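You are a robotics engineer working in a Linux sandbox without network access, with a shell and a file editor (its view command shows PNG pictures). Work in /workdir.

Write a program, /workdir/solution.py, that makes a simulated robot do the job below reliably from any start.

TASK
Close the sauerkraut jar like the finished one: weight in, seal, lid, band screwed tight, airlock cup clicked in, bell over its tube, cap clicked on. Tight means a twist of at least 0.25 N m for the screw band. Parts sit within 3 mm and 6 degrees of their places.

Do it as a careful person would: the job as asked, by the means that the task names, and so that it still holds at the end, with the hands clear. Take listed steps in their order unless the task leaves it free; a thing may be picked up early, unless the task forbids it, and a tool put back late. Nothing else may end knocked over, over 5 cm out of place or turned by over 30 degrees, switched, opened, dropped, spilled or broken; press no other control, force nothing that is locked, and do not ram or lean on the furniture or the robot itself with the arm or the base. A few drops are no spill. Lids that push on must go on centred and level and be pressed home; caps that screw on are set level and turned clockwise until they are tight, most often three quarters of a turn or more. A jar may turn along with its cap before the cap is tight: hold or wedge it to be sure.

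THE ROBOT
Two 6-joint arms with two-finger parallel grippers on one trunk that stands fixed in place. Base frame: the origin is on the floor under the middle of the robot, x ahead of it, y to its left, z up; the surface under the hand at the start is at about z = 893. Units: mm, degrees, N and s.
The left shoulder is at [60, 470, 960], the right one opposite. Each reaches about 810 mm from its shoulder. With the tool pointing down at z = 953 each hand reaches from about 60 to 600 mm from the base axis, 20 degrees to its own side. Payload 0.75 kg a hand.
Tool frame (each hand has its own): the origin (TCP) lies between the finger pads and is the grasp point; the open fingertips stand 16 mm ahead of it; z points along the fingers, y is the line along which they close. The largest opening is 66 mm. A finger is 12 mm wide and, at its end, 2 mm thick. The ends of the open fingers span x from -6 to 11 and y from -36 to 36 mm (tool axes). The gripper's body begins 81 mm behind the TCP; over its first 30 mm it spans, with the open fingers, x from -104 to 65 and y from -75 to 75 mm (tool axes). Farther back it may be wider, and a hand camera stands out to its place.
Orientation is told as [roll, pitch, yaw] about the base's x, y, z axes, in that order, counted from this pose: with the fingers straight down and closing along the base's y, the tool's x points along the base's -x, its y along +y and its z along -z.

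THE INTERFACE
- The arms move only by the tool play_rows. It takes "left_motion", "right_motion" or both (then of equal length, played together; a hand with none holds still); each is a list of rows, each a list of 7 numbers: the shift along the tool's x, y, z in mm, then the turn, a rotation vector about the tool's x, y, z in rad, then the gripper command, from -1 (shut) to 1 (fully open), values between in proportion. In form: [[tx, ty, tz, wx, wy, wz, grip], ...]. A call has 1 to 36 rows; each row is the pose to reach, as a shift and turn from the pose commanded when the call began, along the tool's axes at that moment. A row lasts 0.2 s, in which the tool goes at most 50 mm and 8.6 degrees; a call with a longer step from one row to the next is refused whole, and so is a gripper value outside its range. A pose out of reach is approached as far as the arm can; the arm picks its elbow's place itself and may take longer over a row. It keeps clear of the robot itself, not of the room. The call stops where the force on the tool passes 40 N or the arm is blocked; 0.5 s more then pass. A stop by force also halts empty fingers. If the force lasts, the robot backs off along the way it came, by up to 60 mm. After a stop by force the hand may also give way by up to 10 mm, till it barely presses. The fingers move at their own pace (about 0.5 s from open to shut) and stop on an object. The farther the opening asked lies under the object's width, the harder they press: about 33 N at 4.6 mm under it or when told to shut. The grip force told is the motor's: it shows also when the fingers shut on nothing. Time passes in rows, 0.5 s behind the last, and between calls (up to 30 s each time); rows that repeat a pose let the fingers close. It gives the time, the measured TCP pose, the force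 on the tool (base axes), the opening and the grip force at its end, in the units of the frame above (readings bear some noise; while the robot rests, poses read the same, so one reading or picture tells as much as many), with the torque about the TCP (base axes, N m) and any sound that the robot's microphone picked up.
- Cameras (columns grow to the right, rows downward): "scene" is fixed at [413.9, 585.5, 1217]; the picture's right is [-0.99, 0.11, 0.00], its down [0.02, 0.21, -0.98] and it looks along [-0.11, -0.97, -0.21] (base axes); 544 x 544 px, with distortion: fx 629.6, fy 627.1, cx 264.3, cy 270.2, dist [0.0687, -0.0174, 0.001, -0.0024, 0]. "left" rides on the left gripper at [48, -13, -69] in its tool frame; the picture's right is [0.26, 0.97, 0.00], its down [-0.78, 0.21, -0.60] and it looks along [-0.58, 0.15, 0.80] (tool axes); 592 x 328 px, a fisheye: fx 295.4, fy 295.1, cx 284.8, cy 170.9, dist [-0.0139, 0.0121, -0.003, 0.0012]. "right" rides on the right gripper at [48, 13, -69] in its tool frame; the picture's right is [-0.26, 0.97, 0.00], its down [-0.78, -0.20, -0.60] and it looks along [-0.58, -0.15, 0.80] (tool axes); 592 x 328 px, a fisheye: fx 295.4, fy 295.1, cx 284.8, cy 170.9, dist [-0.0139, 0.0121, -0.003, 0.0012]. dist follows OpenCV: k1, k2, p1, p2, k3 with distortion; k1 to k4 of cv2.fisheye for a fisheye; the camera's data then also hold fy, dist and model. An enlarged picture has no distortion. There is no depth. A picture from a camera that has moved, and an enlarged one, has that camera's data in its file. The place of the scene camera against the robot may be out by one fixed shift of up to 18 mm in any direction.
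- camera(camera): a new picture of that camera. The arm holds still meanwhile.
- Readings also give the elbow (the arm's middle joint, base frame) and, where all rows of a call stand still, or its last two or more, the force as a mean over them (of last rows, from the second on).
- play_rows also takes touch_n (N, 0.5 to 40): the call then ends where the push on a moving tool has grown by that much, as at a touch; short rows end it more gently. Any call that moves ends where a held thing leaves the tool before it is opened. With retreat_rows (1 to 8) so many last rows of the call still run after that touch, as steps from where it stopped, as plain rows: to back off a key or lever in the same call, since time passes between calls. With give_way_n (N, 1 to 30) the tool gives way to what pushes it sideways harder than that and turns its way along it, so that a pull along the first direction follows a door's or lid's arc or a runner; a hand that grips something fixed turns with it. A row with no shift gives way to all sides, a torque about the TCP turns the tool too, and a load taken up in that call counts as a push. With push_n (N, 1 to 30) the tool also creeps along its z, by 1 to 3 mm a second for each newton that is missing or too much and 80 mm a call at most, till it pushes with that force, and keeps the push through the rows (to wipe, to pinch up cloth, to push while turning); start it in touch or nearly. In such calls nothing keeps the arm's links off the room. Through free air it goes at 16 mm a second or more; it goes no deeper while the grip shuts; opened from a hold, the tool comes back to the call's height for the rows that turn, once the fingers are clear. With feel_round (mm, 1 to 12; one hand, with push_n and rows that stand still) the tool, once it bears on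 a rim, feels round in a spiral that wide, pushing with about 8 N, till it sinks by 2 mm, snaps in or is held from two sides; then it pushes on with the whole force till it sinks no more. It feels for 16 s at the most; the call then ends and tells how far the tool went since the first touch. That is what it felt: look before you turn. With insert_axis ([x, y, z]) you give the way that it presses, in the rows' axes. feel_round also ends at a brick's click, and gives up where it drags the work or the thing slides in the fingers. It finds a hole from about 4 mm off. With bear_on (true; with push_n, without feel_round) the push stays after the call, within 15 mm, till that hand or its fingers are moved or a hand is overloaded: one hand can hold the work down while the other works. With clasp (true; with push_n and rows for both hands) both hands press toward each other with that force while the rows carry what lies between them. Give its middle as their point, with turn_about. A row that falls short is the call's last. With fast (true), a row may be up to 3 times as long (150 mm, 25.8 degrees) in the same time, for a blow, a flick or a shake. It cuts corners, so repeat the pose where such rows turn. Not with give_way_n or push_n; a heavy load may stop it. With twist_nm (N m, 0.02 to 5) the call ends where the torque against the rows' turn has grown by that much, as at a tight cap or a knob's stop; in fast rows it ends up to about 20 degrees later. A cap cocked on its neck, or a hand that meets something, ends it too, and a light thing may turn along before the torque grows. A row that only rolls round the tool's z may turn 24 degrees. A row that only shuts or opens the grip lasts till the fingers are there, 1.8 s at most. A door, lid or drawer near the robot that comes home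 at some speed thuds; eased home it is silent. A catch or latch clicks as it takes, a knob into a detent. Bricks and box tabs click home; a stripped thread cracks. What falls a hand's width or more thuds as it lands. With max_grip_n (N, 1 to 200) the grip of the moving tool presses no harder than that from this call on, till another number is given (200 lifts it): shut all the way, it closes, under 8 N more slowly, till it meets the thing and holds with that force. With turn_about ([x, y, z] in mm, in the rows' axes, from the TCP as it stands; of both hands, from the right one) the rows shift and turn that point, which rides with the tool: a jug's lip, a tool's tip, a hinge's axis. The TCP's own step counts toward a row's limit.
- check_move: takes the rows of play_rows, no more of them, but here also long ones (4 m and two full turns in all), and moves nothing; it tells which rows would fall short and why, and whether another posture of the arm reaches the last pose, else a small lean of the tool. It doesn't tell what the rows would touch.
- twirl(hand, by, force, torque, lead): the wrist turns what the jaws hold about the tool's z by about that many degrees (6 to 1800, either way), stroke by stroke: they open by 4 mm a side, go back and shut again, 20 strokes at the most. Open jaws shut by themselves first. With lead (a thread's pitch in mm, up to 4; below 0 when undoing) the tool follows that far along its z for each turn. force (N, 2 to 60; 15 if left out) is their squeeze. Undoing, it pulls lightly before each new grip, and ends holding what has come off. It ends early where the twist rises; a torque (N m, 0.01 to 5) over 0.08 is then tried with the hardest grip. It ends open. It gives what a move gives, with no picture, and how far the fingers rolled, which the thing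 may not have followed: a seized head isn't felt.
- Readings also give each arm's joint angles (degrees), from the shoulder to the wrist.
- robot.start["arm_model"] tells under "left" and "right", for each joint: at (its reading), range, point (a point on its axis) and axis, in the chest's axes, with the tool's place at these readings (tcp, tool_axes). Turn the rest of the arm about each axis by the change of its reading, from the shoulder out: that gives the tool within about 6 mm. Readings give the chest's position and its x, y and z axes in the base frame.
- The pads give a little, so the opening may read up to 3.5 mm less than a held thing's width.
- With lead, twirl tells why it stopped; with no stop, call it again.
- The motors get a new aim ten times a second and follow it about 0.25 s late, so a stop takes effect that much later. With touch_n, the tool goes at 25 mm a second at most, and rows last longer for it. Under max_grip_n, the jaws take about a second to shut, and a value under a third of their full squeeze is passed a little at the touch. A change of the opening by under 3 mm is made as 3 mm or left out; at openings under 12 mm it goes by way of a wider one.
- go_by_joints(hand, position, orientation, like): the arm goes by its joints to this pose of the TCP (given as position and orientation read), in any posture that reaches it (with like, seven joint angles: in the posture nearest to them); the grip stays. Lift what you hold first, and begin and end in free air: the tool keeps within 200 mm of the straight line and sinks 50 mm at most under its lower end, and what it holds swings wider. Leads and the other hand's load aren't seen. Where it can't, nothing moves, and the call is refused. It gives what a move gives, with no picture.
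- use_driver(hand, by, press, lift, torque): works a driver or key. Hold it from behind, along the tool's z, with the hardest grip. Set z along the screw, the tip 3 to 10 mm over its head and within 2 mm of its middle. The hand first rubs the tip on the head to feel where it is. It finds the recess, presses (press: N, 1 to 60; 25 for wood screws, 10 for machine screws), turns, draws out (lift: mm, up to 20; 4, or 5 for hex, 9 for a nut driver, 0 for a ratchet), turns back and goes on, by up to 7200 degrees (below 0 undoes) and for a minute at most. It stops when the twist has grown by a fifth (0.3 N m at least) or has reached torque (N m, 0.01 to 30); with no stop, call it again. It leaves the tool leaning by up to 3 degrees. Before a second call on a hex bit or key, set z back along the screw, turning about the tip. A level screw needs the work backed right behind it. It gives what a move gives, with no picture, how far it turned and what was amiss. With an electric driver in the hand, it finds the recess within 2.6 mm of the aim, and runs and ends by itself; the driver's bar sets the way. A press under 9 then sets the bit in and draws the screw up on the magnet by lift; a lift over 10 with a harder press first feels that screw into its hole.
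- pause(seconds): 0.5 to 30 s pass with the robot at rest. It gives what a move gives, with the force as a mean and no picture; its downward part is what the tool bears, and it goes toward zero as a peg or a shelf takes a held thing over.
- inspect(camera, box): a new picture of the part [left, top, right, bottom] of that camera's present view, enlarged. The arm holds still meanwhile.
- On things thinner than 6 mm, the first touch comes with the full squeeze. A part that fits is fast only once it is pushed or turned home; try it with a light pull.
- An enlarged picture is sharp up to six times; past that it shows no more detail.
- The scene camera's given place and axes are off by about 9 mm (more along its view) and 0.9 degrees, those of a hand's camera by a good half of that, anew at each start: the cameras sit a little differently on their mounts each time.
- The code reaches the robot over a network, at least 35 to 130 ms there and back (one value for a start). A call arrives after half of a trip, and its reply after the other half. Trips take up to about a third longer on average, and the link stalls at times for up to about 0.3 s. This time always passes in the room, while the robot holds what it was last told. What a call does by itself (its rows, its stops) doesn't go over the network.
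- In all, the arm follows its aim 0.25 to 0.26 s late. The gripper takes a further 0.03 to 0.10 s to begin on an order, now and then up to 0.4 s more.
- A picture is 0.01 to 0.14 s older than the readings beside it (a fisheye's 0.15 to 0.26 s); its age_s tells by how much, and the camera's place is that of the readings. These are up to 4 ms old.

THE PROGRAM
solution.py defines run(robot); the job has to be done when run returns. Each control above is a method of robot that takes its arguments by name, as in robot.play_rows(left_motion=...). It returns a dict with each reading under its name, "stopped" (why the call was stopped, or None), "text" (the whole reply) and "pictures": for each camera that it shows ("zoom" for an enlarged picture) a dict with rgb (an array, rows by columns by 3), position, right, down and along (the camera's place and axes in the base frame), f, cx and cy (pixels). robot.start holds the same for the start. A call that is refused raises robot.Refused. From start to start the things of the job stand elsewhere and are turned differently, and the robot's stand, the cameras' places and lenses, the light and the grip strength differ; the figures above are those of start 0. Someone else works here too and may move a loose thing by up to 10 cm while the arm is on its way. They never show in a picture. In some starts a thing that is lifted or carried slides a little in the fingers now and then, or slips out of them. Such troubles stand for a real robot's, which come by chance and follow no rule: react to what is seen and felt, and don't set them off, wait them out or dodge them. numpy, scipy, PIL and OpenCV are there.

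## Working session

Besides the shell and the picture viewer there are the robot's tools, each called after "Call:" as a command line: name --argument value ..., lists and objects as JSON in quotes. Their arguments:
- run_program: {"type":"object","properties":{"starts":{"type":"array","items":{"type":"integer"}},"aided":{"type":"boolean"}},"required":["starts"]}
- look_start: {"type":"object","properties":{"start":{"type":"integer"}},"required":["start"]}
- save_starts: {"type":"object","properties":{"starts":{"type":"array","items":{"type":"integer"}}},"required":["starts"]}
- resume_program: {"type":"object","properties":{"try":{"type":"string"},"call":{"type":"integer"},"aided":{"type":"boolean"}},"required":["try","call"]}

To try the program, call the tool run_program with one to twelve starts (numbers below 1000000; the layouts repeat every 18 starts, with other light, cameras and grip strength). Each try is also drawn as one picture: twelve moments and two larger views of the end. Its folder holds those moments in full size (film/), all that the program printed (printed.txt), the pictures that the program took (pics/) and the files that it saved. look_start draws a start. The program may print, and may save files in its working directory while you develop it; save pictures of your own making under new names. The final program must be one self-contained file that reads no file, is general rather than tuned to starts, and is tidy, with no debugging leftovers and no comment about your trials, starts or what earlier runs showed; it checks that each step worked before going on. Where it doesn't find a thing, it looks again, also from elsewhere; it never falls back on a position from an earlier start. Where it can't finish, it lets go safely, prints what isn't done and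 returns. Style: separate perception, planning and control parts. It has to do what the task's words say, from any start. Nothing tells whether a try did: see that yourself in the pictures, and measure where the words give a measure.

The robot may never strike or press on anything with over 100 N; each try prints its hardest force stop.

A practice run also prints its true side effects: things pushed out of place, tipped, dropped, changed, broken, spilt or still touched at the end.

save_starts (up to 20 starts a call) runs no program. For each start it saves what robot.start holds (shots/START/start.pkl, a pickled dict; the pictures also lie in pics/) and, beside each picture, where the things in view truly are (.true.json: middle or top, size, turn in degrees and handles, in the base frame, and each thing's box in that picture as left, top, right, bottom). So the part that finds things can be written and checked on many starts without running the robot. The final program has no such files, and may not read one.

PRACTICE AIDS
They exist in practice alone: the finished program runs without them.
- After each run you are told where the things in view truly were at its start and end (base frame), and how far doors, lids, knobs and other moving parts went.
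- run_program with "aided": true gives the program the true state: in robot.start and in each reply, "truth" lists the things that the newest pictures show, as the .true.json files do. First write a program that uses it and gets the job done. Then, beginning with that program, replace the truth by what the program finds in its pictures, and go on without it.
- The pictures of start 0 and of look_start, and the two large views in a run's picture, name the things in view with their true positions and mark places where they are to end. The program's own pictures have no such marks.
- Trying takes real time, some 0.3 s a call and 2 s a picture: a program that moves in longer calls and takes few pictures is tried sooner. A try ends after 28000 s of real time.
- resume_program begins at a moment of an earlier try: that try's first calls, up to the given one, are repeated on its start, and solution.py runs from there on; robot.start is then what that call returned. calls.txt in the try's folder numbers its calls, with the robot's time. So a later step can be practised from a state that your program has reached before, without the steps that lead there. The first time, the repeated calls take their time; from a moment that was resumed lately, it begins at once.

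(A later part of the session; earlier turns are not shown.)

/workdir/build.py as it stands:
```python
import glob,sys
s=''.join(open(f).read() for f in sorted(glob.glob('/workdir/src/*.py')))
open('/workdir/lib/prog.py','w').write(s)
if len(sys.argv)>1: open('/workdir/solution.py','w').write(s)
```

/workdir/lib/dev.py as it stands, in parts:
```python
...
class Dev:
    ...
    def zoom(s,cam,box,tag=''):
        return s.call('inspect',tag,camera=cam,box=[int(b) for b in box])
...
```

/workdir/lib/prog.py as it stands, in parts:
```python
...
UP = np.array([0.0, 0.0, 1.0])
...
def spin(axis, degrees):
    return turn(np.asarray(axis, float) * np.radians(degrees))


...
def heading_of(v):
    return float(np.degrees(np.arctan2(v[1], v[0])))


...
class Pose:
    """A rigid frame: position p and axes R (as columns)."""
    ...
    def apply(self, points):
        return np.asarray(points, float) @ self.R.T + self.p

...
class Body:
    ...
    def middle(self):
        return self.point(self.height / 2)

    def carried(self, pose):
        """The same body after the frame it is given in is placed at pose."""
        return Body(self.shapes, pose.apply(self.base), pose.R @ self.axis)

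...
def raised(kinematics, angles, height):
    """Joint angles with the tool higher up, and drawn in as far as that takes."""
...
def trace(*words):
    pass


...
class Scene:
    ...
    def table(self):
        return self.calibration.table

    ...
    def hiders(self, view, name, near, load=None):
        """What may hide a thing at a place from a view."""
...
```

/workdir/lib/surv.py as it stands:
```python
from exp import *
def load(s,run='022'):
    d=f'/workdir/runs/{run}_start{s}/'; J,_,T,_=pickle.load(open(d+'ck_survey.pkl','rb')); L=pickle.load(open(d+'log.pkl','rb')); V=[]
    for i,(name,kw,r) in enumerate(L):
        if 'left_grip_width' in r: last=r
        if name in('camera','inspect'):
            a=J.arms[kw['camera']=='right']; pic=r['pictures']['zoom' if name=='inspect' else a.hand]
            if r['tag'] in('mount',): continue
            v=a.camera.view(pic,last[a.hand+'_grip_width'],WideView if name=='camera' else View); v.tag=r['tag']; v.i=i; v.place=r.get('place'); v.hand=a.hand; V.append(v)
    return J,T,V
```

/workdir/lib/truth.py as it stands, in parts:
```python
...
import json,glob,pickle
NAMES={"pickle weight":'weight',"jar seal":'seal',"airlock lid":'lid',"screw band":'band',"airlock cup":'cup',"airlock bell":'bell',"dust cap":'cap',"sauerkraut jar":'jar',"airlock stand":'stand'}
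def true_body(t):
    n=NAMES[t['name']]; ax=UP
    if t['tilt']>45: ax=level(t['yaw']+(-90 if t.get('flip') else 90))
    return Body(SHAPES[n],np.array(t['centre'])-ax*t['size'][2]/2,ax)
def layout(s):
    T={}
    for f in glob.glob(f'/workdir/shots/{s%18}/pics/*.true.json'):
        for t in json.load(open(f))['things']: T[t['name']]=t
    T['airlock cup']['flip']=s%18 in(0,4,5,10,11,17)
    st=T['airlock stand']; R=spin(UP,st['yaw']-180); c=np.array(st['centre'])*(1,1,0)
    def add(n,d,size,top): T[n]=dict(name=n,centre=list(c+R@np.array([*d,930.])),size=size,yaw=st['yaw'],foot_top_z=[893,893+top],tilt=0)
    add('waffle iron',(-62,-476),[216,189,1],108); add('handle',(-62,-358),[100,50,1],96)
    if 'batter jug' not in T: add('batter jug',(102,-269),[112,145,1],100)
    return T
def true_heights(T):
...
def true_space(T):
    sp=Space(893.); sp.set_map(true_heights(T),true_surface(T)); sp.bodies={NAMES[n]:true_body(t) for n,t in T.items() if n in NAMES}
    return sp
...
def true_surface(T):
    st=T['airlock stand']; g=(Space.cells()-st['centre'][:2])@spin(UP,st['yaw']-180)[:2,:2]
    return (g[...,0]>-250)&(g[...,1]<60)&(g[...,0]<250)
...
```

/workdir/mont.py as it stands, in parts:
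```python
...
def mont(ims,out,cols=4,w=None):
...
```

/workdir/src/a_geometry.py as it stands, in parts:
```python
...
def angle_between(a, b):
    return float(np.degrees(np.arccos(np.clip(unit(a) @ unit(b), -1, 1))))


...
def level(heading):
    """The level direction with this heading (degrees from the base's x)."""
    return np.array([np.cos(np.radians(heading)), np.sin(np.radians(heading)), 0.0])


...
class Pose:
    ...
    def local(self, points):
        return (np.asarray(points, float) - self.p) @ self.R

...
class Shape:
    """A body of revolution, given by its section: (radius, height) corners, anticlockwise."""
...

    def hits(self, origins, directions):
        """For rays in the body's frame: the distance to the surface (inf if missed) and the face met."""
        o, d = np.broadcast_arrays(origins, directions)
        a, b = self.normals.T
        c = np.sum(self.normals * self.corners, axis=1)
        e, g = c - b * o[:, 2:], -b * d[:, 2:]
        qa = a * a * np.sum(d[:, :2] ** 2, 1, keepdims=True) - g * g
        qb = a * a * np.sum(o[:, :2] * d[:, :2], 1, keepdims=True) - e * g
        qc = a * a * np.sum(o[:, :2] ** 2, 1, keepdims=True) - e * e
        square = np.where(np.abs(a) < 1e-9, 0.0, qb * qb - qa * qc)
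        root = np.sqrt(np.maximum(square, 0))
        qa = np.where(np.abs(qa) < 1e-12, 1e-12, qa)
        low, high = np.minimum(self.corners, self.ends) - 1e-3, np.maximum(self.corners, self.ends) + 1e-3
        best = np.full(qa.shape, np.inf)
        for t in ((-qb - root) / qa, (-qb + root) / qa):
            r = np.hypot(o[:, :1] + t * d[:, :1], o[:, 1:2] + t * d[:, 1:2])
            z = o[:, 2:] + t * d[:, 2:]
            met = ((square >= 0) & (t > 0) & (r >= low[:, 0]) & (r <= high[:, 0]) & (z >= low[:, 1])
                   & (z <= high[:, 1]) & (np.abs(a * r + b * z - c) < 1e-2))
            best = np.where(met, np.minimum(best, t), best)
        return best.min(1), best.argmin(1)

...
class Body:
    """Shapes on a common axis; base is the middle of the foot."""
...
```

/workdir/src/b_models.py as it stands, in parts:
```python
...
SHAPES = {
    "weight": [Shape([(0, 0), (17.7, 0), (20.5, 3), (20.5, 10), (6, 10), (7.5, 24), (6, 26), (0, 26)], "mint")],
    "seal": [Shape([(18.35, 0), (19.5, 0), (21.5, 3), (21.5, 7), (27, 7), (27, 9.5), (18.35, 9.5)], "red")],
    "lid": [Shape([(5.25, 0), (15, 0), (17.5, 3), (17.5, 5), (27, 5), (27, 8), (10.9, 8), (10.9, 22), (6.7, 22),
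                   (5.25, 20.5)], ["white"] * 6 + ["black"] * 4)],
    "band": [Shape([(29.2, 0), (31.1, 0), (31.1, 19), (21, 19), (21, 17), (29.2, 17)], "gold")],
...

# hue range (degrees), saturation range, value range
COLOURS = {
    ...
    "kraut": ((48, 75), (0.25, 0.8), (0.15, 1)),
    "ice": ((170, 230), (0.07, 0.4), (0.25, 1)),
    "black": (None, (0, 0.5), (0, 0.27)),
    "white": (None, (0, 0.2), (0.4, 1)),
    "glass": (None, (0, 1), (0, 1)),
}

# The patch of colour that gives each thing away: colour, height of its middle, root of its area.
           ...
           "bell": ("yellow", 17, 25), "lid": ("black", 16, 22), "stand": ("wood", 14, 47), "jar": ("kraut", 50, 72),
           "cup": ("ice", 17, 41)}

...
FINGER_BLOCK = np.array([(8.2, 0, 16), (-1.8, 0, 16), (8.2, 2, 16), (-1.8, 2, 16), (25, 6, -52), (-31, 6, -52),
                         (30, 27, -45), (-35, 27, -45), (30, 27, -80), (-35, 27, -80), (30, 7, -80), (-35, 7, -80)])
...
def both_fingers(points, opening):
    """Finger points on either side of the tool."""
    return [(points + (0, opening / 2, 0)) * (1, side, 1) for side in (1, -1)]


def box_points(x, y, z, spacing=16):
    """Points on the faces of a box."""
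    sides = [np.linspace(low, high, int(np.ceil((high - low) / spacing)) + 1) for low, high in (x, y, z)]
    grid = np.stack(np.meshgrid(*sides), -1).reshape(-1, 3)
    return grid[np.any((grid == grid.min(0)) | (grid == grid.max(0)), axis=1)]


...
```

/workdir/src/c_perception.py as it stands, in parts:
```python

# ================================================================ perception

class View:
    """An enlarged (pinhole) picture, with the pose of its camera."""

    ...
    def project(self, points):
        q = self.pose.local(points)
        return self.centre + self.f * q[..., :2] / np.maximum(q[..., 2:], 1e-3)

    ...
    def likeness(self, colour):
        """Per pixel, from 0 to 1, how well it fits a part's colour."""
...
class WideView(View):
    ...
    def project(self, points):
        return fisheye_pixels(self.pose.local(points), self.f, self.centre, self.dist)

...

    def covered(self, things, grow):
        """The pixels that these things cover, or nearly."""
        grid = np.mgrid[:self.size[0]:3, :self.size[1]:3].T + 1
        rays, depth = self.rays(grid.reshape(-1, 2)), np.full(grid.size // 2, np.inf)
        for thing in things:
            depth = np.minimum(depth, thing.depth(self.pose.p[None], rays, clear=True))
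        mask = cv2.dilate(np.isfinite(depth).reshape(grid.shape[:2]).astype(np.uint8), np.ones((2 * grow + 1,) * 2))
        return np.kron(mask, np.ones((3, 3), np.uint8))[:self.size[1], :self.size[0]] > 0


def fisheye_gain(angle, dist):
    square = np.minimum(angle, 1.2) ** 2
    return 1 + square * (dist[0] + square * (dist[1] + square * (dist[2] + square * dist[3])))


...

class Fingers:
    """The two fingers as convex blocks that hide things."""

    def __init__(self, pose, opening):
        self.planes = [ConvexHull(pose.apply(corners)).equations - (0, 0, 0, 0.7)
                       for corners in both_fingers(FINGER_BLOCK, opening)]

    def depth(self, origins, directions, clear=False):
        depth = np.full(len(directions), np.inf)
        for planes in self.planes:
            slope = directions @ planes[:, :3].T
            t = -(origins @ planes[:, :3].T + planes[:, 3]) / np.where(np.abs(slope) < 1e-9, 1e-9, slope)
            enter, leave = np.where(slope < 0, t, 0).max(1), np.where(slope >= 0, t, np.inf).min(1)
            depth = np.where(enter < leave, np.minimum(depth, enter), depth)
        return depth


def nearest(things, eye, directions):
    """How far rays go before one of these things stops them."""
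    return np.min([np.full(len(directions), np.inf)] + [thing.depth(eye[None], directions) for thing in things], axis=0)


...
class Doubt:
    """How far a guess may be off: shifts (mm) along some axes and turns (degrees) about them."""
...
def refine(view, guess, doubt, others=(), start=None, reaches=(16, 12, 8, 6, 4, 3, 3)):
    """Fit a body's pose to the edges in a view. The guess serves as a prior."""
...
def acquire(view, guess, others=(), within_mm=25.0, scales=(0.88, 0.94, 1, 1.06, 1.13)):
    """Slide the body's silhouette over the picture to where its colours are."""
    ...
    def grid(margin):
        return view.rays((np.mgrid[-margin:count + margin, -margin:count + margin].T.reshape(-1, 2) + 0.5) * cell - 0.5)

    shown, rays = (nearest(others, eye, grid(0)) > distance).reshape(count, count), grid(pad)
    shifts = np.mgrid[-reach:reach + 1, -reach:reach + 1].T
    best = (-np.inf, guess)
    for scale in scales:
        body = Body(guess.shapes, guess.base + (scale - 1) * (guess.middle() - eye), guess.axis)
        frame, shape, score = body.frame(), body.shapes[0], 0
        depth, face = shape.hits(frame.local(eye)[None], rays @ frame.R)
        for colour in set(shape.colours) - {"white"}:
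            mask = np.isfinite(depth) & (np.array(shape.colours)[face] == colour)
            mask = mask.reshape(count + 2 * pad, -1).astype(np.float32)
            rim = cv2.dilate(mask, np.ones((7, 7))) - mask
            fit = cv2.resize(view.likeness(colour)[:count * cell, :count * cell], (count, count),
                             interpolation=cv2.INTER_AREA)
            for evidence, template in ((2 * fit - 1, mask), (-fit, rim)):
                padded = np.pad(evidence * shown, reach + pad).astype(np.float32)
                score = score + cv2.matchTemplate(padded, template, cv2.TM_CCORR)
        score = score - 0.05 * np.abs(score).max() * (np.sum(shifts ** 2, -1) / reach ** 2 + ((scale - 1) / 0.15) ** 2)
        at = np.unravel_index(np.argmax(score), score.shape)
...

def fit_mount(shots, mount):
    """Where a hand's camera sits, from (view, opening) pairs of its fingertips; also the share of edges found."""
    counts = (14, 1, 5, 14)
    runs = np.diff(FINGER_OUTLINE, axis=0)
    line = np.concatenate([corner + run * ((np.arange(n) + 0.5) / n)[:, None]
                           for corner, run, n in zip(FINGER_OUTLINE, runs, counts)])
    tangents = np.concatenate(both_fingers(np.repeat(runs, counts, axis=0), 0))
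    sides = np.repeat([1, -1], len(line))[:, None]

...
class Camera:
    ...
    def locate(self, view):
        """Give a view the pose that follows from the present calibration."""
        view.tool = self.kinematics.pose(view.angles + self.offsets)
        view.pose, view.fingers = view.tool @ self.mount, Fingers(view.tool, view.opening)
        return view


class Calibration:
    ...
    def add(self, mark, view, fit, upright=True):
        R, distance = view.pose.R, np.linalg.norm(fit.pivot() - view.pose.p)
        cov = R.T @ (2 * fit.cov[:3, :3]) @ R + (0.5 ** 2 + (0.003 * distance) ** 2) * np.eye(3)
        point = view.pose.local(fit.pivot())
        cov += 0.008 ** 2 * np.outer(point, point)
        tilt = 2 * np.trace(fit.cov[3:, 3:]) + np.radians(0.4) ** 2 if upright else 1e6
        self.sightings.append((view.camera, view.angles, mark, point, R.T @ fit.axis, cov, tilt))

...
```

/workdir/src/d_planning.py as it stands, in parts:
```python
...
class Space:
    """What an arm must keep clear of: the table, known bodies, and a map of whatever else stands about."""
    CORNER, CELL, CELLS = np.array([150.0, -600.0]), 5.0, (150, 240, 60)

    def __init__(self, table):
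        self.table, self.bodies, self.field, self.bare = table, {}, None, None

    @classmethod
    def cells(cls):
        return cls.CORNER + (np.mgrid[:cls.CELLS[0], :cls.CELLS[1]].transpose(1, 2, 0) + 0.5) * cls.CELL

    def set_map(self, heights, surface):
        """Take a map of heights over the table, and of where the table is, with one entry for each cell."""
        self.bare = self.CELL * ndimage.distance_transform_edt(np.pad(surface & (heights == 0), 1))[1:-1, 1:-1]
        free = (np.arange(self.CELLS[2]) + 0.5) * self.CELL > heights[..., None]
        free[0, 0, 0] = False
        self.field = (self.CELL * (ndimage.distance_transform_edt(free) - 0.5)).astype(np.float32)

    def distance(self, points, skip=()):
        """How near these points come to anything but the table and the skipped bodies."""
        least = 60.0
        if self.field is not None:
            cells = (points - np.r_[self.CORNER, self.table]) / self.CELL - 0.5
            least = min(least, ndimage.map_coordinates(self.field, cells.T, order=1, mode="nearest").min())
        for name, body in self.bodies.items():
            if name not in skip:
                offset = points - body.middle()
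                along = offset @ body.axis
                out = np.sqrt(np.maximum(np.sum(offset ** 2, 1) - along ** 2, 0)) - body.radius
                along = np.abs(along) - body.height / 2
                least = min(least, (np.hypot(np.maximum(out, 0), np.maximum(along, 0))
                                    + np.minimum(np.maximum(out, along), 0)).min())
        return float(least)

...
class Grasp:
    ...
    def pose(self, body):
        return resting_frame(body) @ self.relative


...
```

View /workdir/v/m.jpg

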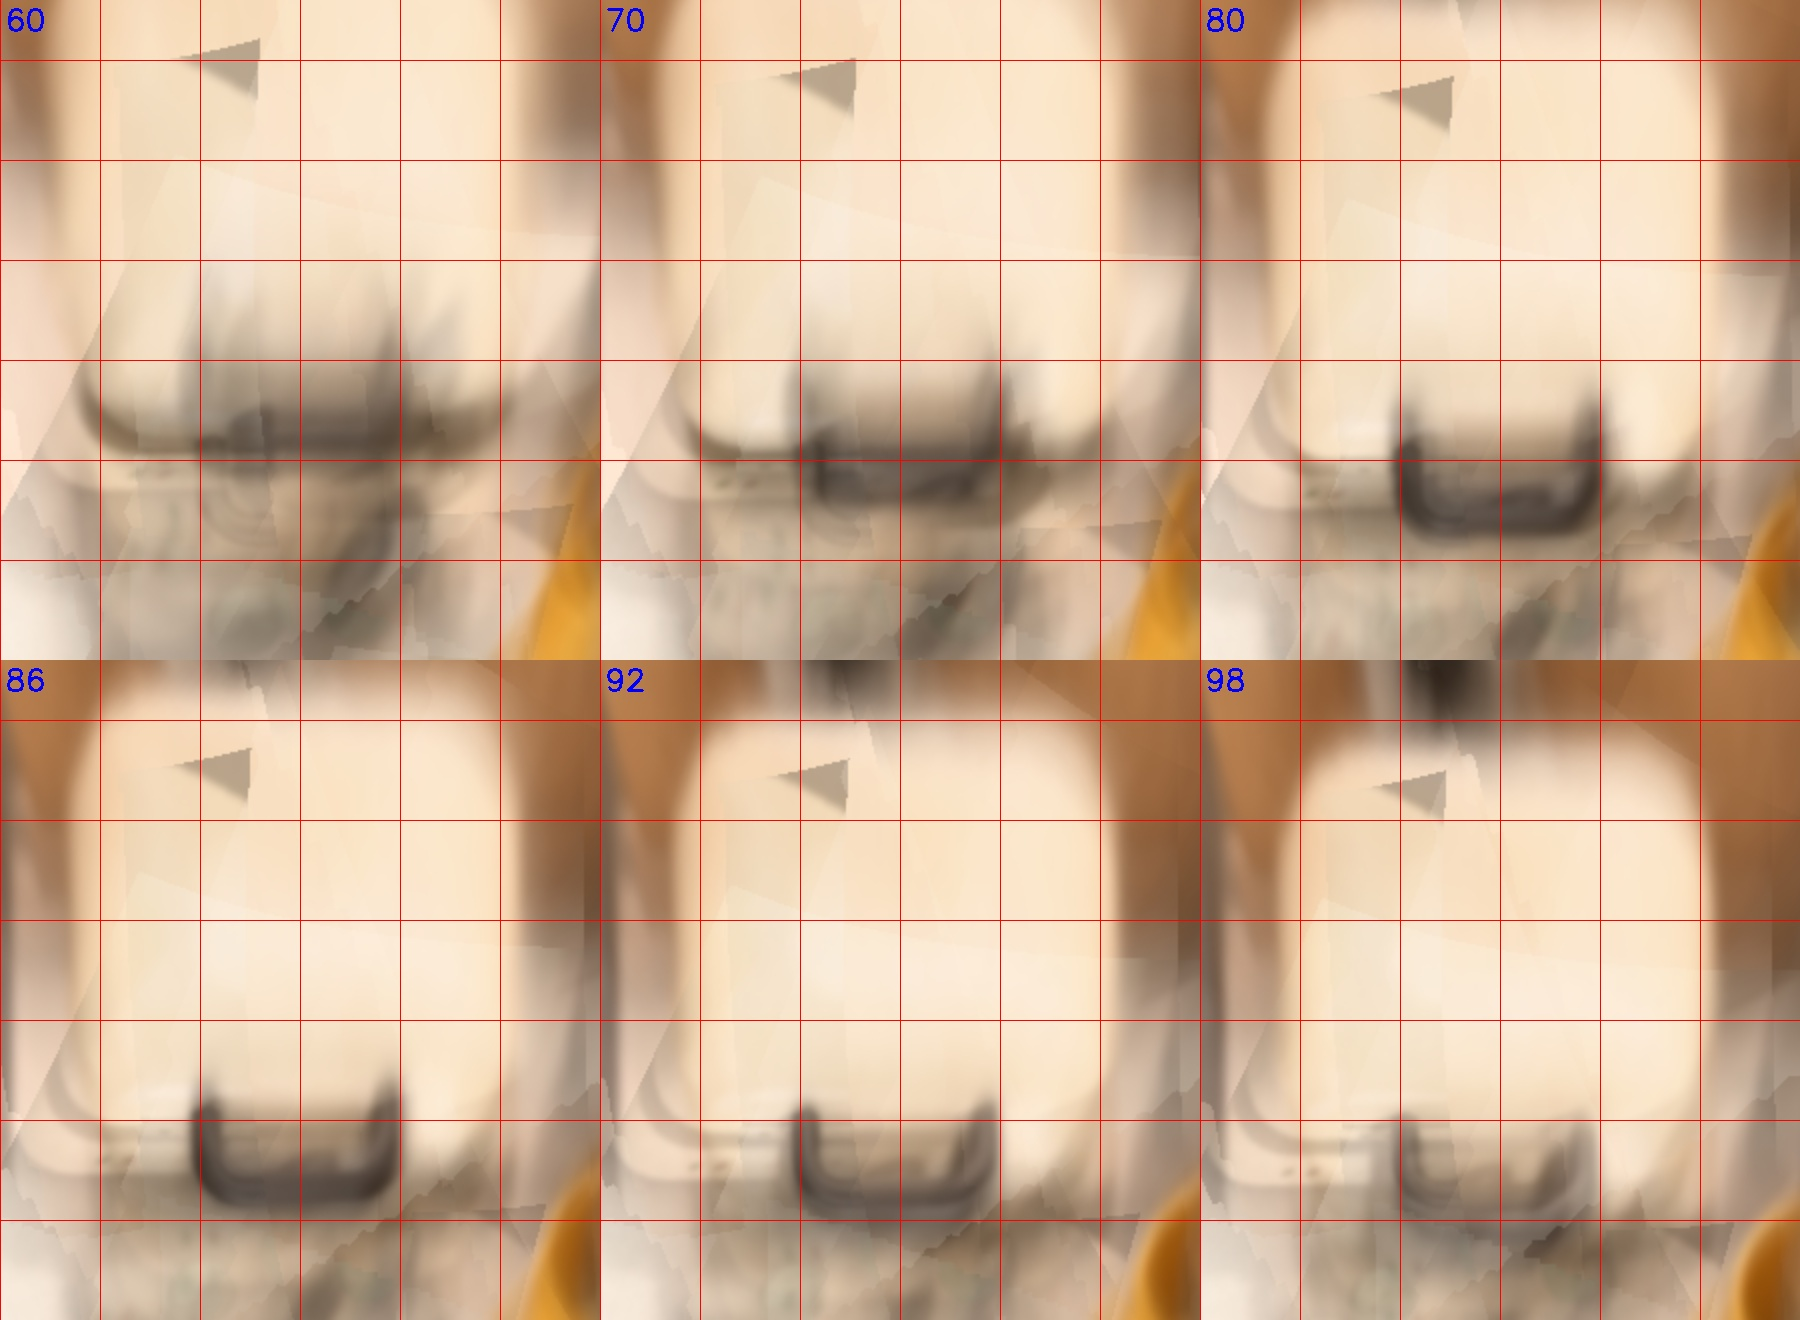

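```bash
cd /workdir; python3 - <<'E'
s=open('src/c_perception.py').read()
old=s[s.index("class Fingers:"):s.index("def nearest(")]
new='''class Blocks:
    """Convex blocks, each given by its corners."""

    def __init__(self, pose, blocks):
        self.planes = [ConvexHull(pose.apply(corners)).equations - (0, 0, 0, 0.7) for corners in blocks]

    def contains(self, points):
        return np.any([np.all(points @ planes[:, :3].T + planes[:, 3] < 0, axis=-1) for planes in self.planes], axis=0)

    def depth(self, origins, directions, clear=False):
        depth = np.full(len(directions), np.inf)
        for planes in self.planes:
            slope = directions @ planes[:, :3].T
            t = -(origins @ planes[:, :3].T + planes[:, 3]) / np.where(np.abs(slope) < 1e-9, 1e-9, slope)
            enter, leave = np.where(slope < 0, t, 0).max(1), np.where(slope >= 0, t, np.inf).min(1)
            depth = np.where(enter < leave, np.minimum(depth, enter), depth)
        return depth


'''
s=s.replace(old,new)
s=s.replace("Fingers(view.tool, view.opening)","Blocks(view.tool, both_fingers(FINGER_BLOCK, view.opening))")
s=s.replace('''def fisheye_gain(''','''def fisheye_gain(''')
s=s.replace('''    def covered(self, things, grow):''','''    def read(self, image, points):
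        """An image's values where these points (rows by columns by 3) fall in it; zero outside it."""
        pixels = self.project(points).astype(np.float32)
        return cv2.remap(image.astype(np.float32), pixels[..., 0], pixels[..., 1], cv2.INTER_LINEAR)

    def covered(self, things, grow):''')
s=s.replace('''def fit_mount(''','''def find_waffle_iron(views, cells, table):
    """The waffle iron as blocks, or None. It is as pale as the table, so it is found by its dark handle."""
    cells = ndimage.zoom(cells, (2, 2, 1), order=1)
    points, size = np.dstack([cells, np.full(cells.shape[:2], table + HANDLE_HEIGHT)]), cells[1, 0, 0] - cells[0, 0, 0]
    light, count = 0.0, 0.0
    for view in views:
        shown, value = ~view.covered([view.fingers], 2), view.smooth.max(-1)
        value = np.minimum(value / np.percentile(value[shown], 80), 0.7)
        light, count = light + view.read(value * shown, points), count + view.read(shown, points)
    light = ((light + 0.4) / (count + 1)).astype(np.float32)
    best, grid = (0.12, None), size * np.mgrid[-28:29, -28:29].transpose(1, 2, 0)
    for heading in range(0, 360, 2):
        gap = np.linalg.norm((grid @ spin(UP, heading)[:2, :2])[:, :, None] - HANDLE_LINE, axis=-1).min(-1)
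        on, beside = gap < 5, (gap > 10) & (gap < 16)
        score = cv2.filter2D(light, -1, (beside / beside.sum() - on / on.sum()).astype(np.float32))
        at = np.unravel_index(np.argmax(score), score.shape)
        if score[at] > best[0]:
            best = (score[at], Pose((*cells[at], table), spin(UP, heading)))
    trace("iron", best[0], best[1] and best[1].p, best[1] and heading_of(best[1].R[:, 0]))
    return best[1] and Blocks(best[1], WAFFLE_IRON)


def map_table(views, cells, heights, table, known):
    """Which cells over the table are filled by things other than the known ones, and where the table shows.

    A cell is free where the bare table is seen through it; whatever fills a cell stands on the table."""
    iron = find_waffle_iron(views, cells, table)
    points = np.stack(np.broadcast_arrays(cells[..., :1], cells[..., 1:], table + heights), -1)
    bare, other = np.zeros((2, *points.shape[:3]), np.float32)
    for view in views:
        shown = ~view.covered([view.fingers, *known] + ([iron] if iron else []), 2)
        pale = view.likeness("table")
        votes = view.read(shown * (2 * pale - 1), points.reshape(len(points), -1, 3)).reshape(bare.shape)
        bare, other = bare + (votes > 0.5), other + (votes < -0.5)
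    labels, _ = ndimage.label(ndimage.binary_opening((bare[..., 0] > 3 * other[..., 0]), iterations=2))
    surface = labels == 1 + np.argmax(np.bincount(labels.ravel())[1:])
    top = cv2.fillConvexPoly(np.zeros(surface.shape, np.uint8), cv2.convexHull(np.argwhere(surface)[:, ::-1].astype(np.int32)), 1)
    solid = (other >= 2) & (bare <= 0.2 * other)
    tally = np.cumsum(np.where(solid, 1.0, -1.0), axis=2)
    tall = ndimage.grey_opening(top * np.where(tally.max(2) > 0, np.argmax(tally, axis=2) + 1, 0), size=3)
    filled = np.arange(len(heights)) < ndimage.grey_dilation(tall, size=2)[..., None]
    return filled | (iron.contains(points) if iron else False), surface


def fit_mount(''')
s=s.replace("\n\n# ================================================================ perception\n","\n\n# ================================================================ perception\n")
open('src/c_perception.py','w').write(s)

s=open('src/b_models.py').read()
s=s.replace('''    "glass": (None, (0, 1), (0, 1)),
''','''    "glass": (None, (0, 1), (0, 1)),
    "table": (None, (0, 0.2), (0.42, 1)),
''')
s+='''
# The waffle iron, from the middle of its handle with x to the front: body, dial and handle.
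HANDLE_HEIGHT = 88.0
HANDLE_LINE = np.array([(0, y) for y in range(-38, 39, 2)] + [(x, y) for x in range(-34, -7, 2) for y in (-46, 46)]
                       + [(-2.5, -43.5), (-2.5, 43.5)])
WAFFLE_IRON = [box_points(*sides, 500) for sides in (
    ((-230, -40), (-108, 108), (0, 108)), ((-40, -24), (-72, -44), (22, 50)), ((-7, 7), (-52, 52), (81, 95)),
    ((-40, 0), (-52, -40), (81, 95)), ((-40, 0), (40, 52), (81, 95)))]
'''
open('src/b_models.py','w').write(s)

s=open('src/d_planning.py').read()
old=s[s.index("    def set_map("):s.index("    def distance(self, points, skip")]
new='''    @classmethod
    def heights(cls):
        return (np.arange(cls.CELLS[2]) + 0.5) * cls.CELL

    def set_map(self, filled, surface):
        """Take a map of the filled cells over the table, and of where the table is."""
        self.bare = self.CELL * ndimage.distance_transform_edt(np.pad(surface & ~filled.any(2), 1))[1:-1, 1:-1]
        free = np.pad(~filled, ((0, 0), (0, 0), (0, 16)), constant_values=True)
        free[0, 0, 0] = False
        self.field = (self.CELL * (ndimage.distance_transform_edt(free) - 0.5)).astype(np.float32)

'''
s=s.replace(old,new).replace("(150, 240, 60)","(140, 230, 43)")
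open('src/d_planning.py','w').write(s)
s=open('lib/truth.py').read()
s=s.replace("sp.set_map(true_heights(T),true_surface(T))","sp.set_map(true_filled(T),true_surface(T))")
s=s.replace("    add('waffle iron',(-62,-476),[216,189,1],108); add('handle',(-62,-358),[100,50,1],96)\n","    for n in list(T):\n        if 'waffle' in n: del T[n]\n")
s+='''
def true_filled(T):
    st=T['airlock stand']; R=spin(UP,st['yaw']-180); c=np.array([*st['centre'][:2],893.])
    c=Pose(c+R@(-62,-340,0),R@spin(UP,90)); g=Space.cells()
    P=np.stack(np.broadcast_arrays(g[...,:1],g[...,1:],893+Space.heights()),-1)
    return (Space.heights()<true_heights(T)[...,None])|Blocks(c,WAFFLE_IRON).contains(P)
'''
open('lib/truth.py','w').write(s)
E
cat > t_map.py <<'E'
import sys,time; sys.path.insert(0,'lib')
from surv import *
from mont import mont
prog.trace=lambda *a: print(*a)
ims=[]
for s in (0,2,6,7,15,17):
    J,T,V=load(s); W=[v for v in V if v.tag=='wide']
    off=np.mean([J.bodies[n].base-true_body(t).base for m,t in T.items() if (n:=NAMES.get(m)) in J.bodies],0)
    L=layout(s); known=[true_body(t).carried(Pose(off)) for m,t in L.items() if m in NAMES]
    t=time.time(); F,S=map_table(W,Space.cells(),Space.heights(),J.scene.table,known); print(s,time.time()-t,off,T['waffle iron lid']['handles'])
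    H=(F*Space.heights()).max(2); im=cv2.applyColorMap((H*1.15).astype(np.uint8),cv2.COLORMAP_JET); im[H==0]=40; im[(H==0)&S]=200
    im=cv2.resize(im,None,fx=4,fy=4,interpolation=cv2.INTER_NEAREST)
    TH=cv2.resize((true_filled(L).any(2)).astype(np.uint8),None,fx=4,fy=4,interpolation=cv2.INTER_NEAREST); im[(TH-cv2.erode(TH,np.ones((3,3))))>0]=(255,0,255)
    for b in known: cv2.circle(im,tuple(((b.middle()[:2]-Space.CORNER)*.8)[::-1].astype(int).tolist()),int(b.radius*.8),(0,0,0),1)
    ims.append(im)
mont(ims,'v/m.jpg',2)
E
python3 build.py; sed -i 's/^from exp import \*/from exp import *\nprog.Fingers=Blocks/' lib/surv.py; python3 t_map.py
```

```text
iron 0.19123869 [ 466.37096774 -338.0664488   895.3534999 ] 88.0
0 7.0914223194122314 [-5.38543398 -3.21341822  2.52237297] [[470.0, -330.0, 981.0]]
iron 0.19291386 [640.7437276  -41.21459695 898.18670144] 136.0
2 7.037856101989746 [ 3.72886592 -0.61596314  5.35823064] [[636.0, -42.0, 981.0]]
iron 0.16703661 [ 468.86200717 -333.07734205  894.22325538] 92.0
6 7.205704689025879 [ 2.68237745 -2.43390557  1.39106885] [[470.0, -330.0, 981.0]]
iron 0.25524804 [ 476.33512545 -123.53485839  892.59325114] 90.0
7 7.124589204788208 [ 2.16002217  4.96429635 -0.24046352] [[470.0, -130.0, 981.0]]
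iron 0.16831082 [ 468.86200717 -335.57189542  893.49920681] 92.0
15 7.075716972351074 [ 2.77346308 -4.92727378  0.66634148] [[470.0, -330.0, 981.0]]
iron 0.19377694 [ 473.84408602 -230.80065359  889.1458498 ] 88.0
17 6.804083585739136 [ 6.08559912 -2.77642635 -3.6910968 ] [[470.0, -230.0, 981.0]]
```

View /workdir/v/m.jpg

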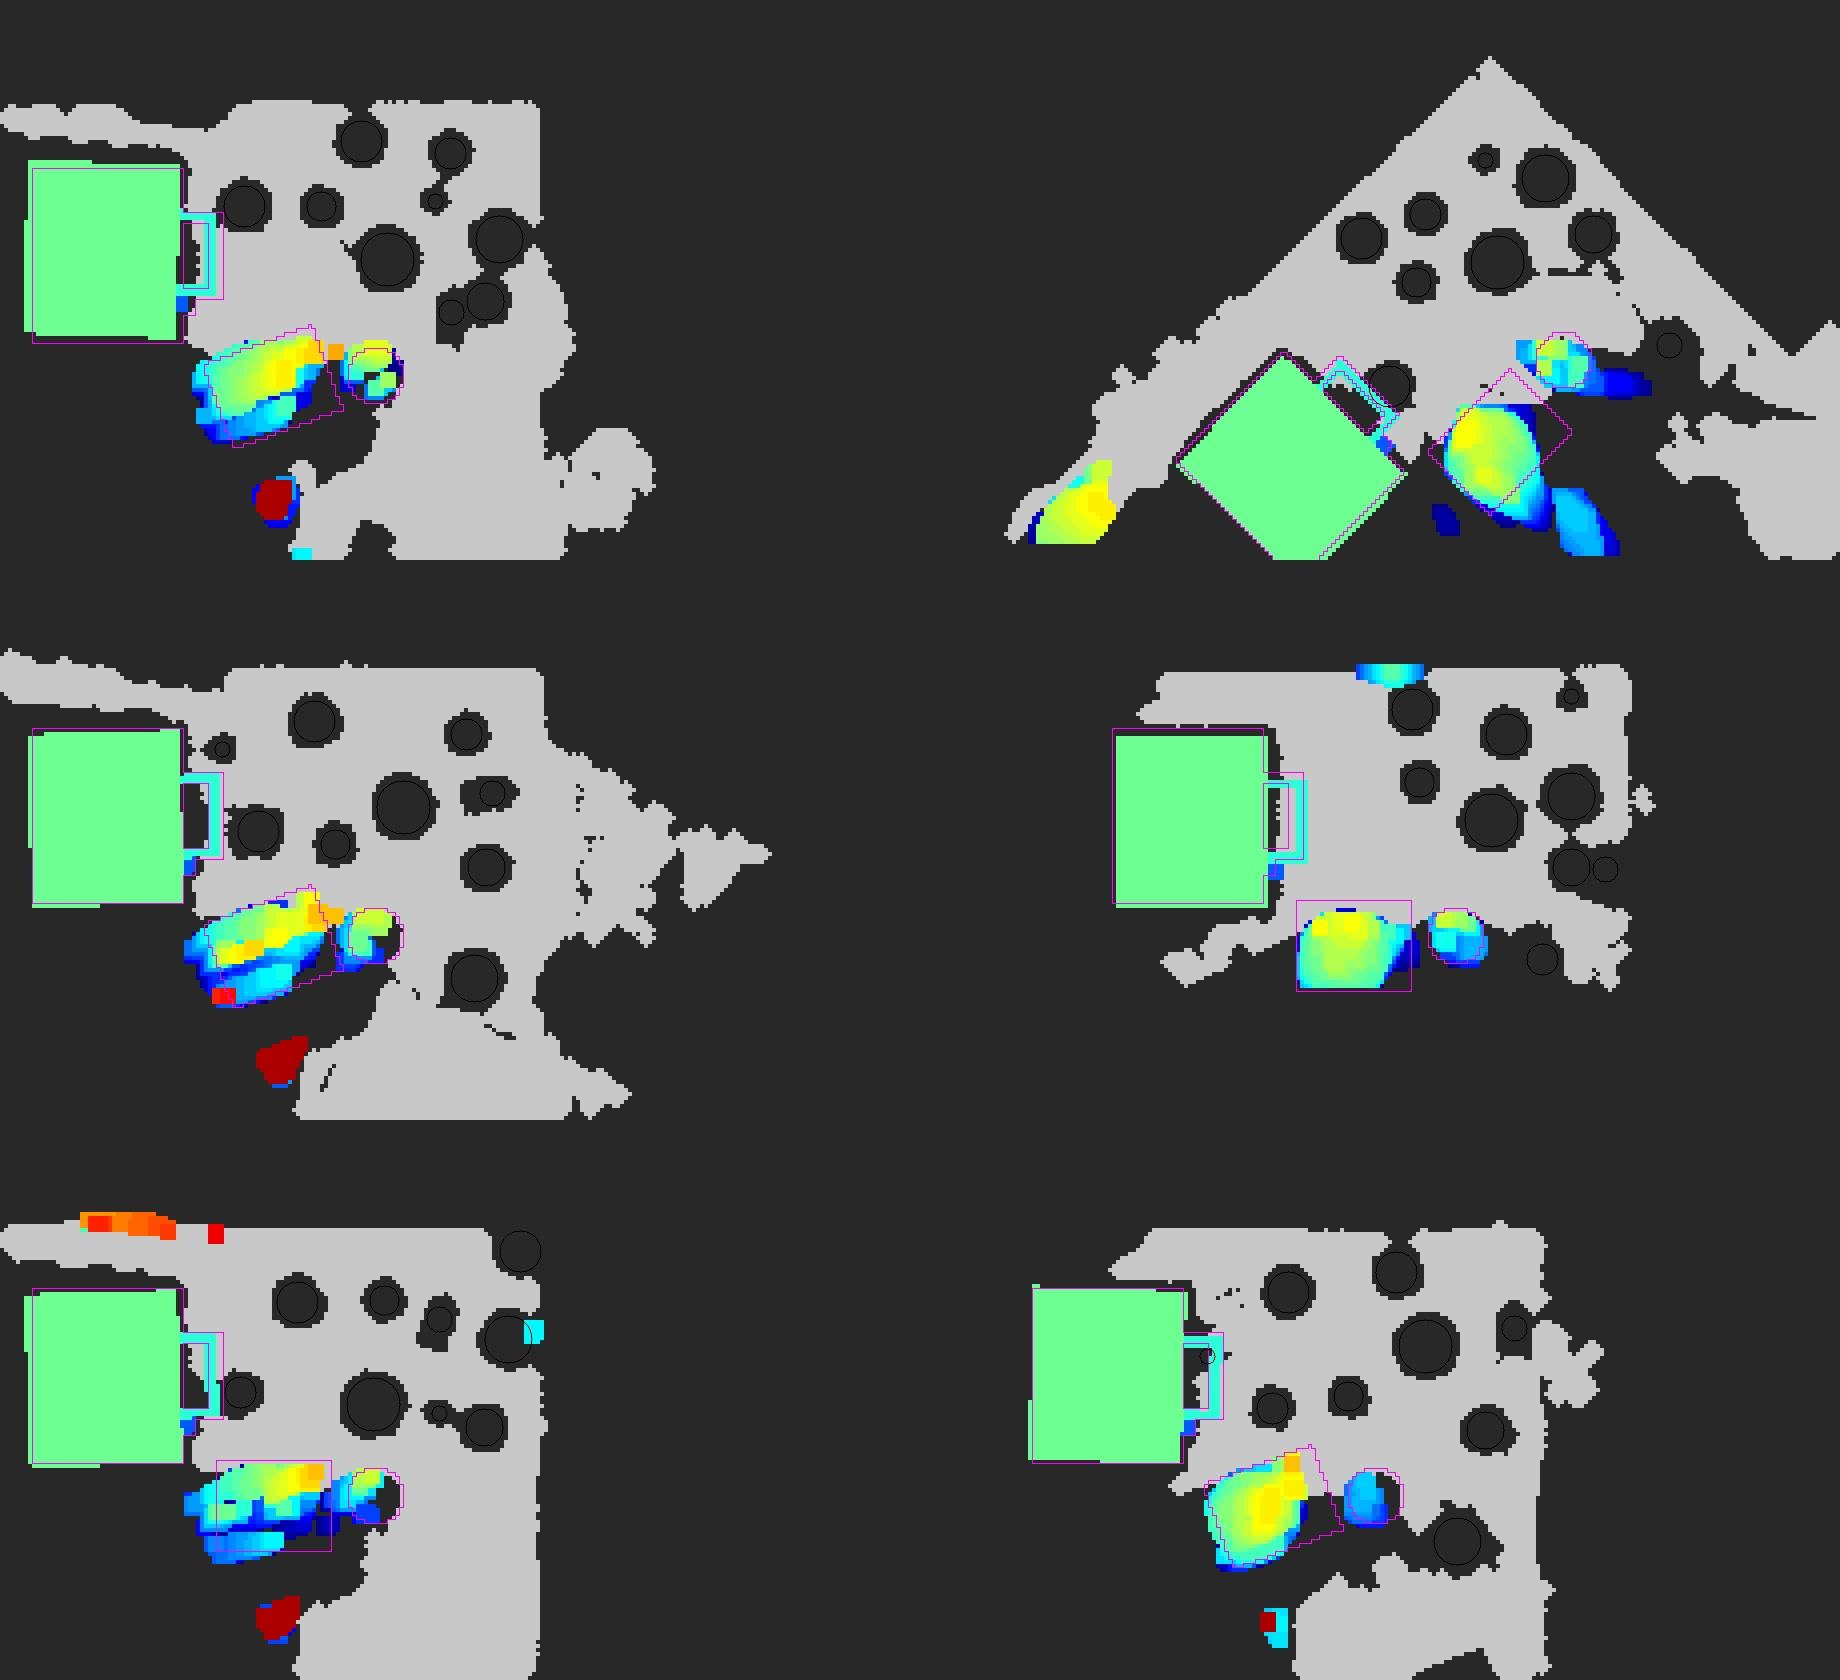

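```bash
cd /workdir; python3 - <<'E'
s=open('src/c_perception.py').read()
old=s[s.index("def map_table("):s.index("def fit_mount(")]
new='''def map_table(views, cells, heights, table, known):
    """Which cells over the table are filled by things other than the known ones.

    A cell is free where the bare table is seen through it, and whatever fills a cell stands on the table."""
    iron = find_waffle_iron(views, cells, table)
    points = np.stack(np.broadcast_arrays(cells[..., :1], cells[..., 1:], table + heights), -1)
    bare, coloured = np.zeros((2, *points.shape[:3]), np.float32)
    for view in views:
        shown = ~view.covered([view.fingers, *known] + ([iron] if iron else []), 2)
        votes = shown * (view.likeness("table") - view.likeness("coloured"))
        votes = view.read(votes, points.reshape(len(points), -1, 3)).reshape(bare.shape)
        bare, coloured = bare + (votes > 0.5), coloured + (votes < -0.5)
    tally = np.cumsum(np.where((coloured >= 2) & (bare <= 0.2 * coloured), 1, -1), axis=2)
    tall = ndimage.grey_opening(np.where(tally.max(2) > 0, np.argmax(tally, axis=2) + 1, 0), size=5)
    filled = np.arange(len(heights)) < ndimage.grey_dilation(tall, size=3)[..., None]
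    return filled | (iron.contains(points) if iron else False)


'''
s=s.replace(old,new)
# acquire over all shapes
old=s[s.index("        frame, shape, score = body.frame(), body.shapes[0], 0"):s.index("            mask = mask.reshape(count + 2 * pad, -1)")]
new='''        colours, score = body.colours_seen(eye, rays), 0
        for colour in set(colours) - {"", "white", "glass"}:
            mask = colours == colour
'''
s=s.replace(old,new).replace("            mask = colours == colour\n            mask = mask.reshape(","            mask = (colours == colour).reshape(")
open('src/c_perception.py','w').write(s)

s=open('src/a_geometry.py').read()
s=s.replace('''    def hits(self, origins, directions):''','''    def raised(self, height):
        return Shape(self.corners + (0, height), self.colours, self.clear)

    def hits(self, origins, directions):''')
s+='''
    def colours_seen(self, eye, directions):
        """The colour that each ray meets; an opaque part shows through a clear one."""
        frame, colours, depths = self.frame(), [np.full(len(directions), "")], [np.full(len(directions), 1e9)]
        for shape in self.shapes:
            depth, face = shape.hits(frame.local(eye)[None], directions @ frame.R)
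            colours.append(np.array(shape.colours)[face])
            depths.append(depth + 1e3 * shape.clear)
        return np.choose(np.argmin(depths, axis=0), colours)
'''
open('src/a_geometry.py','w').write(s)

s=open('src/b_models.py').read()
s=s.replace('''# hue range (degrees)''','''# The height of each part's foot over the table in the closed jar.
SEATS = {"weight": 91.0, "seal": 118.0, "lid": 122.5, "band": 113.5, "cup": 129.3, "bell": 153.0, "cap": 185.0}
SHAPES["finished jar"] = [Shape(SHAPES["jar"][0].corners, "purple"), SHAPES["jar"][1]] + [
    SHAPES[name][0].raised(SEATS[name]) for name in ("lid", "band", "cup", "cap")]

# hue range (degrees)''')
s=s.replace('''    "ice": (''','''    "purple": ((305, 345), (0.4, 1), (0.05, 1)),
    "ice": (''')
s=s.replace('''(0.42, 1)),
''','''(0.42, 1)),
    "coloured": (None, (0.36, 1), (0.2, 1)),
''')
s=s.replace('''"cup": ("ice", 17, 41)}''','''"cup": ("ice", 17, 41), "finished jar": ("purple", 50, 66)}''')
open('src/b_models.py','w').write(s)
s=open('lib/truth.py').read()
s=s.replace('''"airlock stand":'stand'}''','''"airlock stand":'stand',"finished kraut jar":'finished jar'}''')
open('lib/truth.py','w').write(s)
E
sed -i 's/F,S=map_table/F=map_table/; s/; im\[(H==0)&S\]=200//; s/(0,0,0),1)/(255,255,255),1)/' t_map.py; python3 build.py; python3 t_map.py >/dev/null
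cat > t_find.py <<'E'
import sys,time; sys.path.insert(0,'lib')
from surv import *
for s in (0,2,6,7,15,17):
    J,T,V=load(s); off=np.mean([J.bodies[n].base-true_body(t).base for m,t in T.items() if (n:=NAMES.get(m)) in J.bodies],0)
    B={NAMES[m]:true_body(t).carried(Pose(off)) for m,t in layout(s).items() if m in NAMES}
    J.bodies.update({n:B[n] for n in('jar','stand')}); prog.show=lambda *a:0
    for v in V:
        if v.tag!='cup': continue
        t=time.time(); place=v.place.copy(); F=[]
        for h in range(0,360,30):
            g=Body(SHAPES['cup'],place-38*level(h),level(h)); others=J.scene.hiders(v,'cup',g)
            st=acquire(v,g,others,14,(0.93,1,1.07)); F.append(refine(v,st,Doubt((12,12,8),(1.5,1.5,20)),others,None,(20,14,10,6,4,3)))
        F.sort(key=lambda f:-f.score); f=F[0]; rev=[x for x in F if x.axis@f.axis<0]
        print(s,v.hand[0],v.i,'blob',(place-B['cup'].middle()).round(),'fit',(f.middle()-B['cup'].middle()).round(1),'ang %.0f'%angle_between(f.axis,B['cup'].axis),'sup %.2f score %.2f rev %.2f seen %d  %.1fs'%(f.support,f.score,rev[0].score if rev else 0,f.seen,time.time()-t)) if np.linalg.norm(place-B['cup'].middle())<60 or f.score>.4 else 0
E
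python3 t_find.py
```

```text
0 l 18 blob [ 1.  8. -3.] fit [ 0.6  0.6 -0.3] ang 1 sup 0.83 score 0.62 rev 0.42 seen 72  1.4s
0 l 37 blob [ -1. -11.  -3.] fit [0.4 0.7 0.3] ang 1 sup 0.91 score 0.67 rev 0.52 seen 215  1.7s
0 l 71 blob [ -1. -12.  -4.] fit [ 2.  -0.4 -2.2] ang 1 sup 0.80 score 0.63 rev 0.42 seen 135  1.5s
0 l 84 blob [ -3. -11.  -4.] fit [ 1.2 -0.8 -6.1] ang 1 sup 0.41 score 0.46 rev 0.41 seen 176  1.6s
0 r 100 blob [ 7.  4. -1.] fit [ 23.7  17.3 -23.1] ang 2 sup 0.60 score 0.38 rev 0.32 seen 69  1.4s
0 r 112 blob [ 16. -12.   0.] fit [ 42.    8.  -14.7] ang 180 sup 0.73 score 0.53 rev 0.39 seen 62  1.3s
0 r 135 blob [ 8. -2. -1.] fit [ 0.4  1.5 -0.1] ang 1 sup 0.75 score 0.53 rev 0.32 seen 193  1.7s
0 r 148 blob [10. -1. -1.] fit [  9.    7.2 -22.6] ang 0 sup 0.45 score 0.42 rev 0.41 seen 134  1.5s
0 r 159 blob [ 4.  0. -0.] fit [ 1.2  1.  -1.7] ang 1 sup 0.69 score 0.40 rev 0.34 seen 134  1.5s
2 l 14 blob [ -40. -203.   -5.] fit [ -16.7 -224.7  -27.9] ang 164 sup 0.50 score 0.50 rev 0.46 seen 22  0.9s
2 l 39 blob [-203.  -23.   -5.] fit [-202.8  -33.5   22.2] ang 14 sup 0.40 score 0.49 rev 0.48 seen 89  1.1s
2 r 124 blob [-280. -470.   -2.] fit [-292.9 -486.4  -30.5] ang 96 sup 0.64 score 0.50 rev 0.30 seen 189  1.4s
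2 r 158 blob [-7.  2. -0.] fit [  2.4  16.7 -15.1] ang 175 sup 0.77 score 0.58 rev 0.37 seen 121  1.3s
6 l 48 blob [  53. -199.   -4.] fit [  52.9 -217.2  -34.3] ang 119 sup 0.40 score 0.43 rev 0.39 seen 15  1.1s
6 l 58 blob [ -6. -14.  -5.] fit [ 4.  -1.2 -2.3] ang 2 sup 0.60 score 0.48 rev 0.37 seen 150  1.4s
6 l 72 blob [ -5. -19.  -5.] fit [-1.8 -1.8 -5.5] ang 1 sup 0.65 score 0.54 rev 0.41 seen 196  1.4s
6 r 91 blob [-6.  0. -3.] fit [ 4.   2.8 -5.4] ang 0 sup 0.58 score 0.54 rev 0.41 seen 159  1.4s
6 r 122 blob [ 4. -6. -1.] fit [-1.4  2.3 -5.8] ang 0 sup 0.63 score 0.47 rev 0.39 seen 170  1.4s
6 r 131 blob [ 3. -6. -1.] fit [ 0.4  2.6 -5.9] ang 1 sup 0.68 score 0.47 rev 0.29 seen 190  1.4s
6 r 139 blob [ 3. -7. -1.] fit [ 2.7  0.8 -3.1] ang 1 sup 0.58 score 0.51 rev 0.27 seen 161  1.4s
6 r 149 blob [ 2. -4. -0.] fit [ 0.2  0.6 -1.9] ang 0 sup 0.65 score 0.55 rev 0.40 seen 202  1.7s
7 l 45 blob [-24.  16.   0.] fit [-20.5   7.  -27.9] ang 1 sup 0.64 score 0.52 rev 0.47 seen 134  1.3s
7 r 130 blob [-11.  15.   1.] fit [ -0.2  35.5 -26.7] ang 179 sup 0.78 score 0.54 rev 0.50 seen 73  1.2s
7 r 143 blob [-9. 14. -1.] fit [-13.3  15.6  -4.6] ang 4 sup 0.59 score 0.43 rev 0.38 seen 113  1.5s
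7 r 154 blob [-12.  10.  -0.] fit [ -1.3  26.2 -25.9] ang 179 sup 0.66 score 0.53 rev 0.40 seen 115  1.5s
15 l 11 blob [-11. -13.  -3.] fit [ 10.4 -22.9 -27.4] ang 4 sup 0.33 score 0.37 rev 0.22 seen 96  1.4s
15 l 12 blob [12. 42. -3.] fit [ 26.8   5.5 -12.7] ang 170 sup 0.28 score 0.22 rev 0.22 seen 145  1.4s
15 l 21 blob [18.  5. -3.] fit [  1.8 -23.3 -22.7] ang 0 sup 0.55 score 0.50 rev 0.47 seen 112  1.3s
15 l 22 blob [ -7. -53.  -3.] fit [ 10.5 -74.1 -38.8] ang 168 sup 0.34 score 0.24 rev 0.23 seen 91  1.3s
15 l 61 blob [ 5. -9. -1.] fit [-0.9 -0.7 -2.5] ang 3 sup 0.42 score 0.40 rev 0.36 seen 180  1.6s
15 r 98 blob [ 1. -0. -1.] fit [ 1.3  1.3 -2.2] ang 5 sup 0.39 score 0.33 rev 0.27 seen 177  1.6s
15 r 115 blob [ 7. -1. -0.] fit [ 0.1  3.7 -4.9] ang 1 sup 0.65 score 0.46 rev 0.36 seen 146  1.4s
15 r 130 blob [ 6.  2. -0.] fit [-2.3  5.6 -6.8] ang 6 sup 0.41 score 0.30 rev 0.30 seen 162  1.5s
15 r 141 blob [29. -4. -0.] fit [  7.8 -16.6 -22.6] ang 95 sup 0.37 score 0.37 rev 0.32 seen 66  1.5s
15 r 152 blob [ 5. -1. -0.] fit [ 11.2  -3.  -11. ] ang 171 sup 0.29 score 0.22 rev 0.22 seen 192  1.5s
15 r 164 blob [14. -1. -0.] fit [ 4.7  3.6 -7.2] ang 8 sup 0.30 score 0.26 rev 0.22 seen 101  1.4s
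17 l 14 blob [-3. 13. -1.] fit [  8.4  -2.5 -15.8] ang 1 sup 0.78 score 0.54 rev 0.35 seen 168  1.3s
17 l 24 blob [-1. -0. -1.] fit [-4.8 -1.2 -1.1] ang 1 sup 0.85 score 0.58 rev 0.43 seen 178  1.3s
17 l 25 blob [  75. -203.   -1.] fit [  58.9 -220.5  -32.3] ang 27 sup 0.62 score 0.62 rev 0.44 seen 13  1.1s
17 l 93 blob [  2. -11.  -5.] fit [ -6.1   3.2 -19.9] ang 0 sup 0.45 score 0.42 rev 0.31 seen 118  1.2s
```

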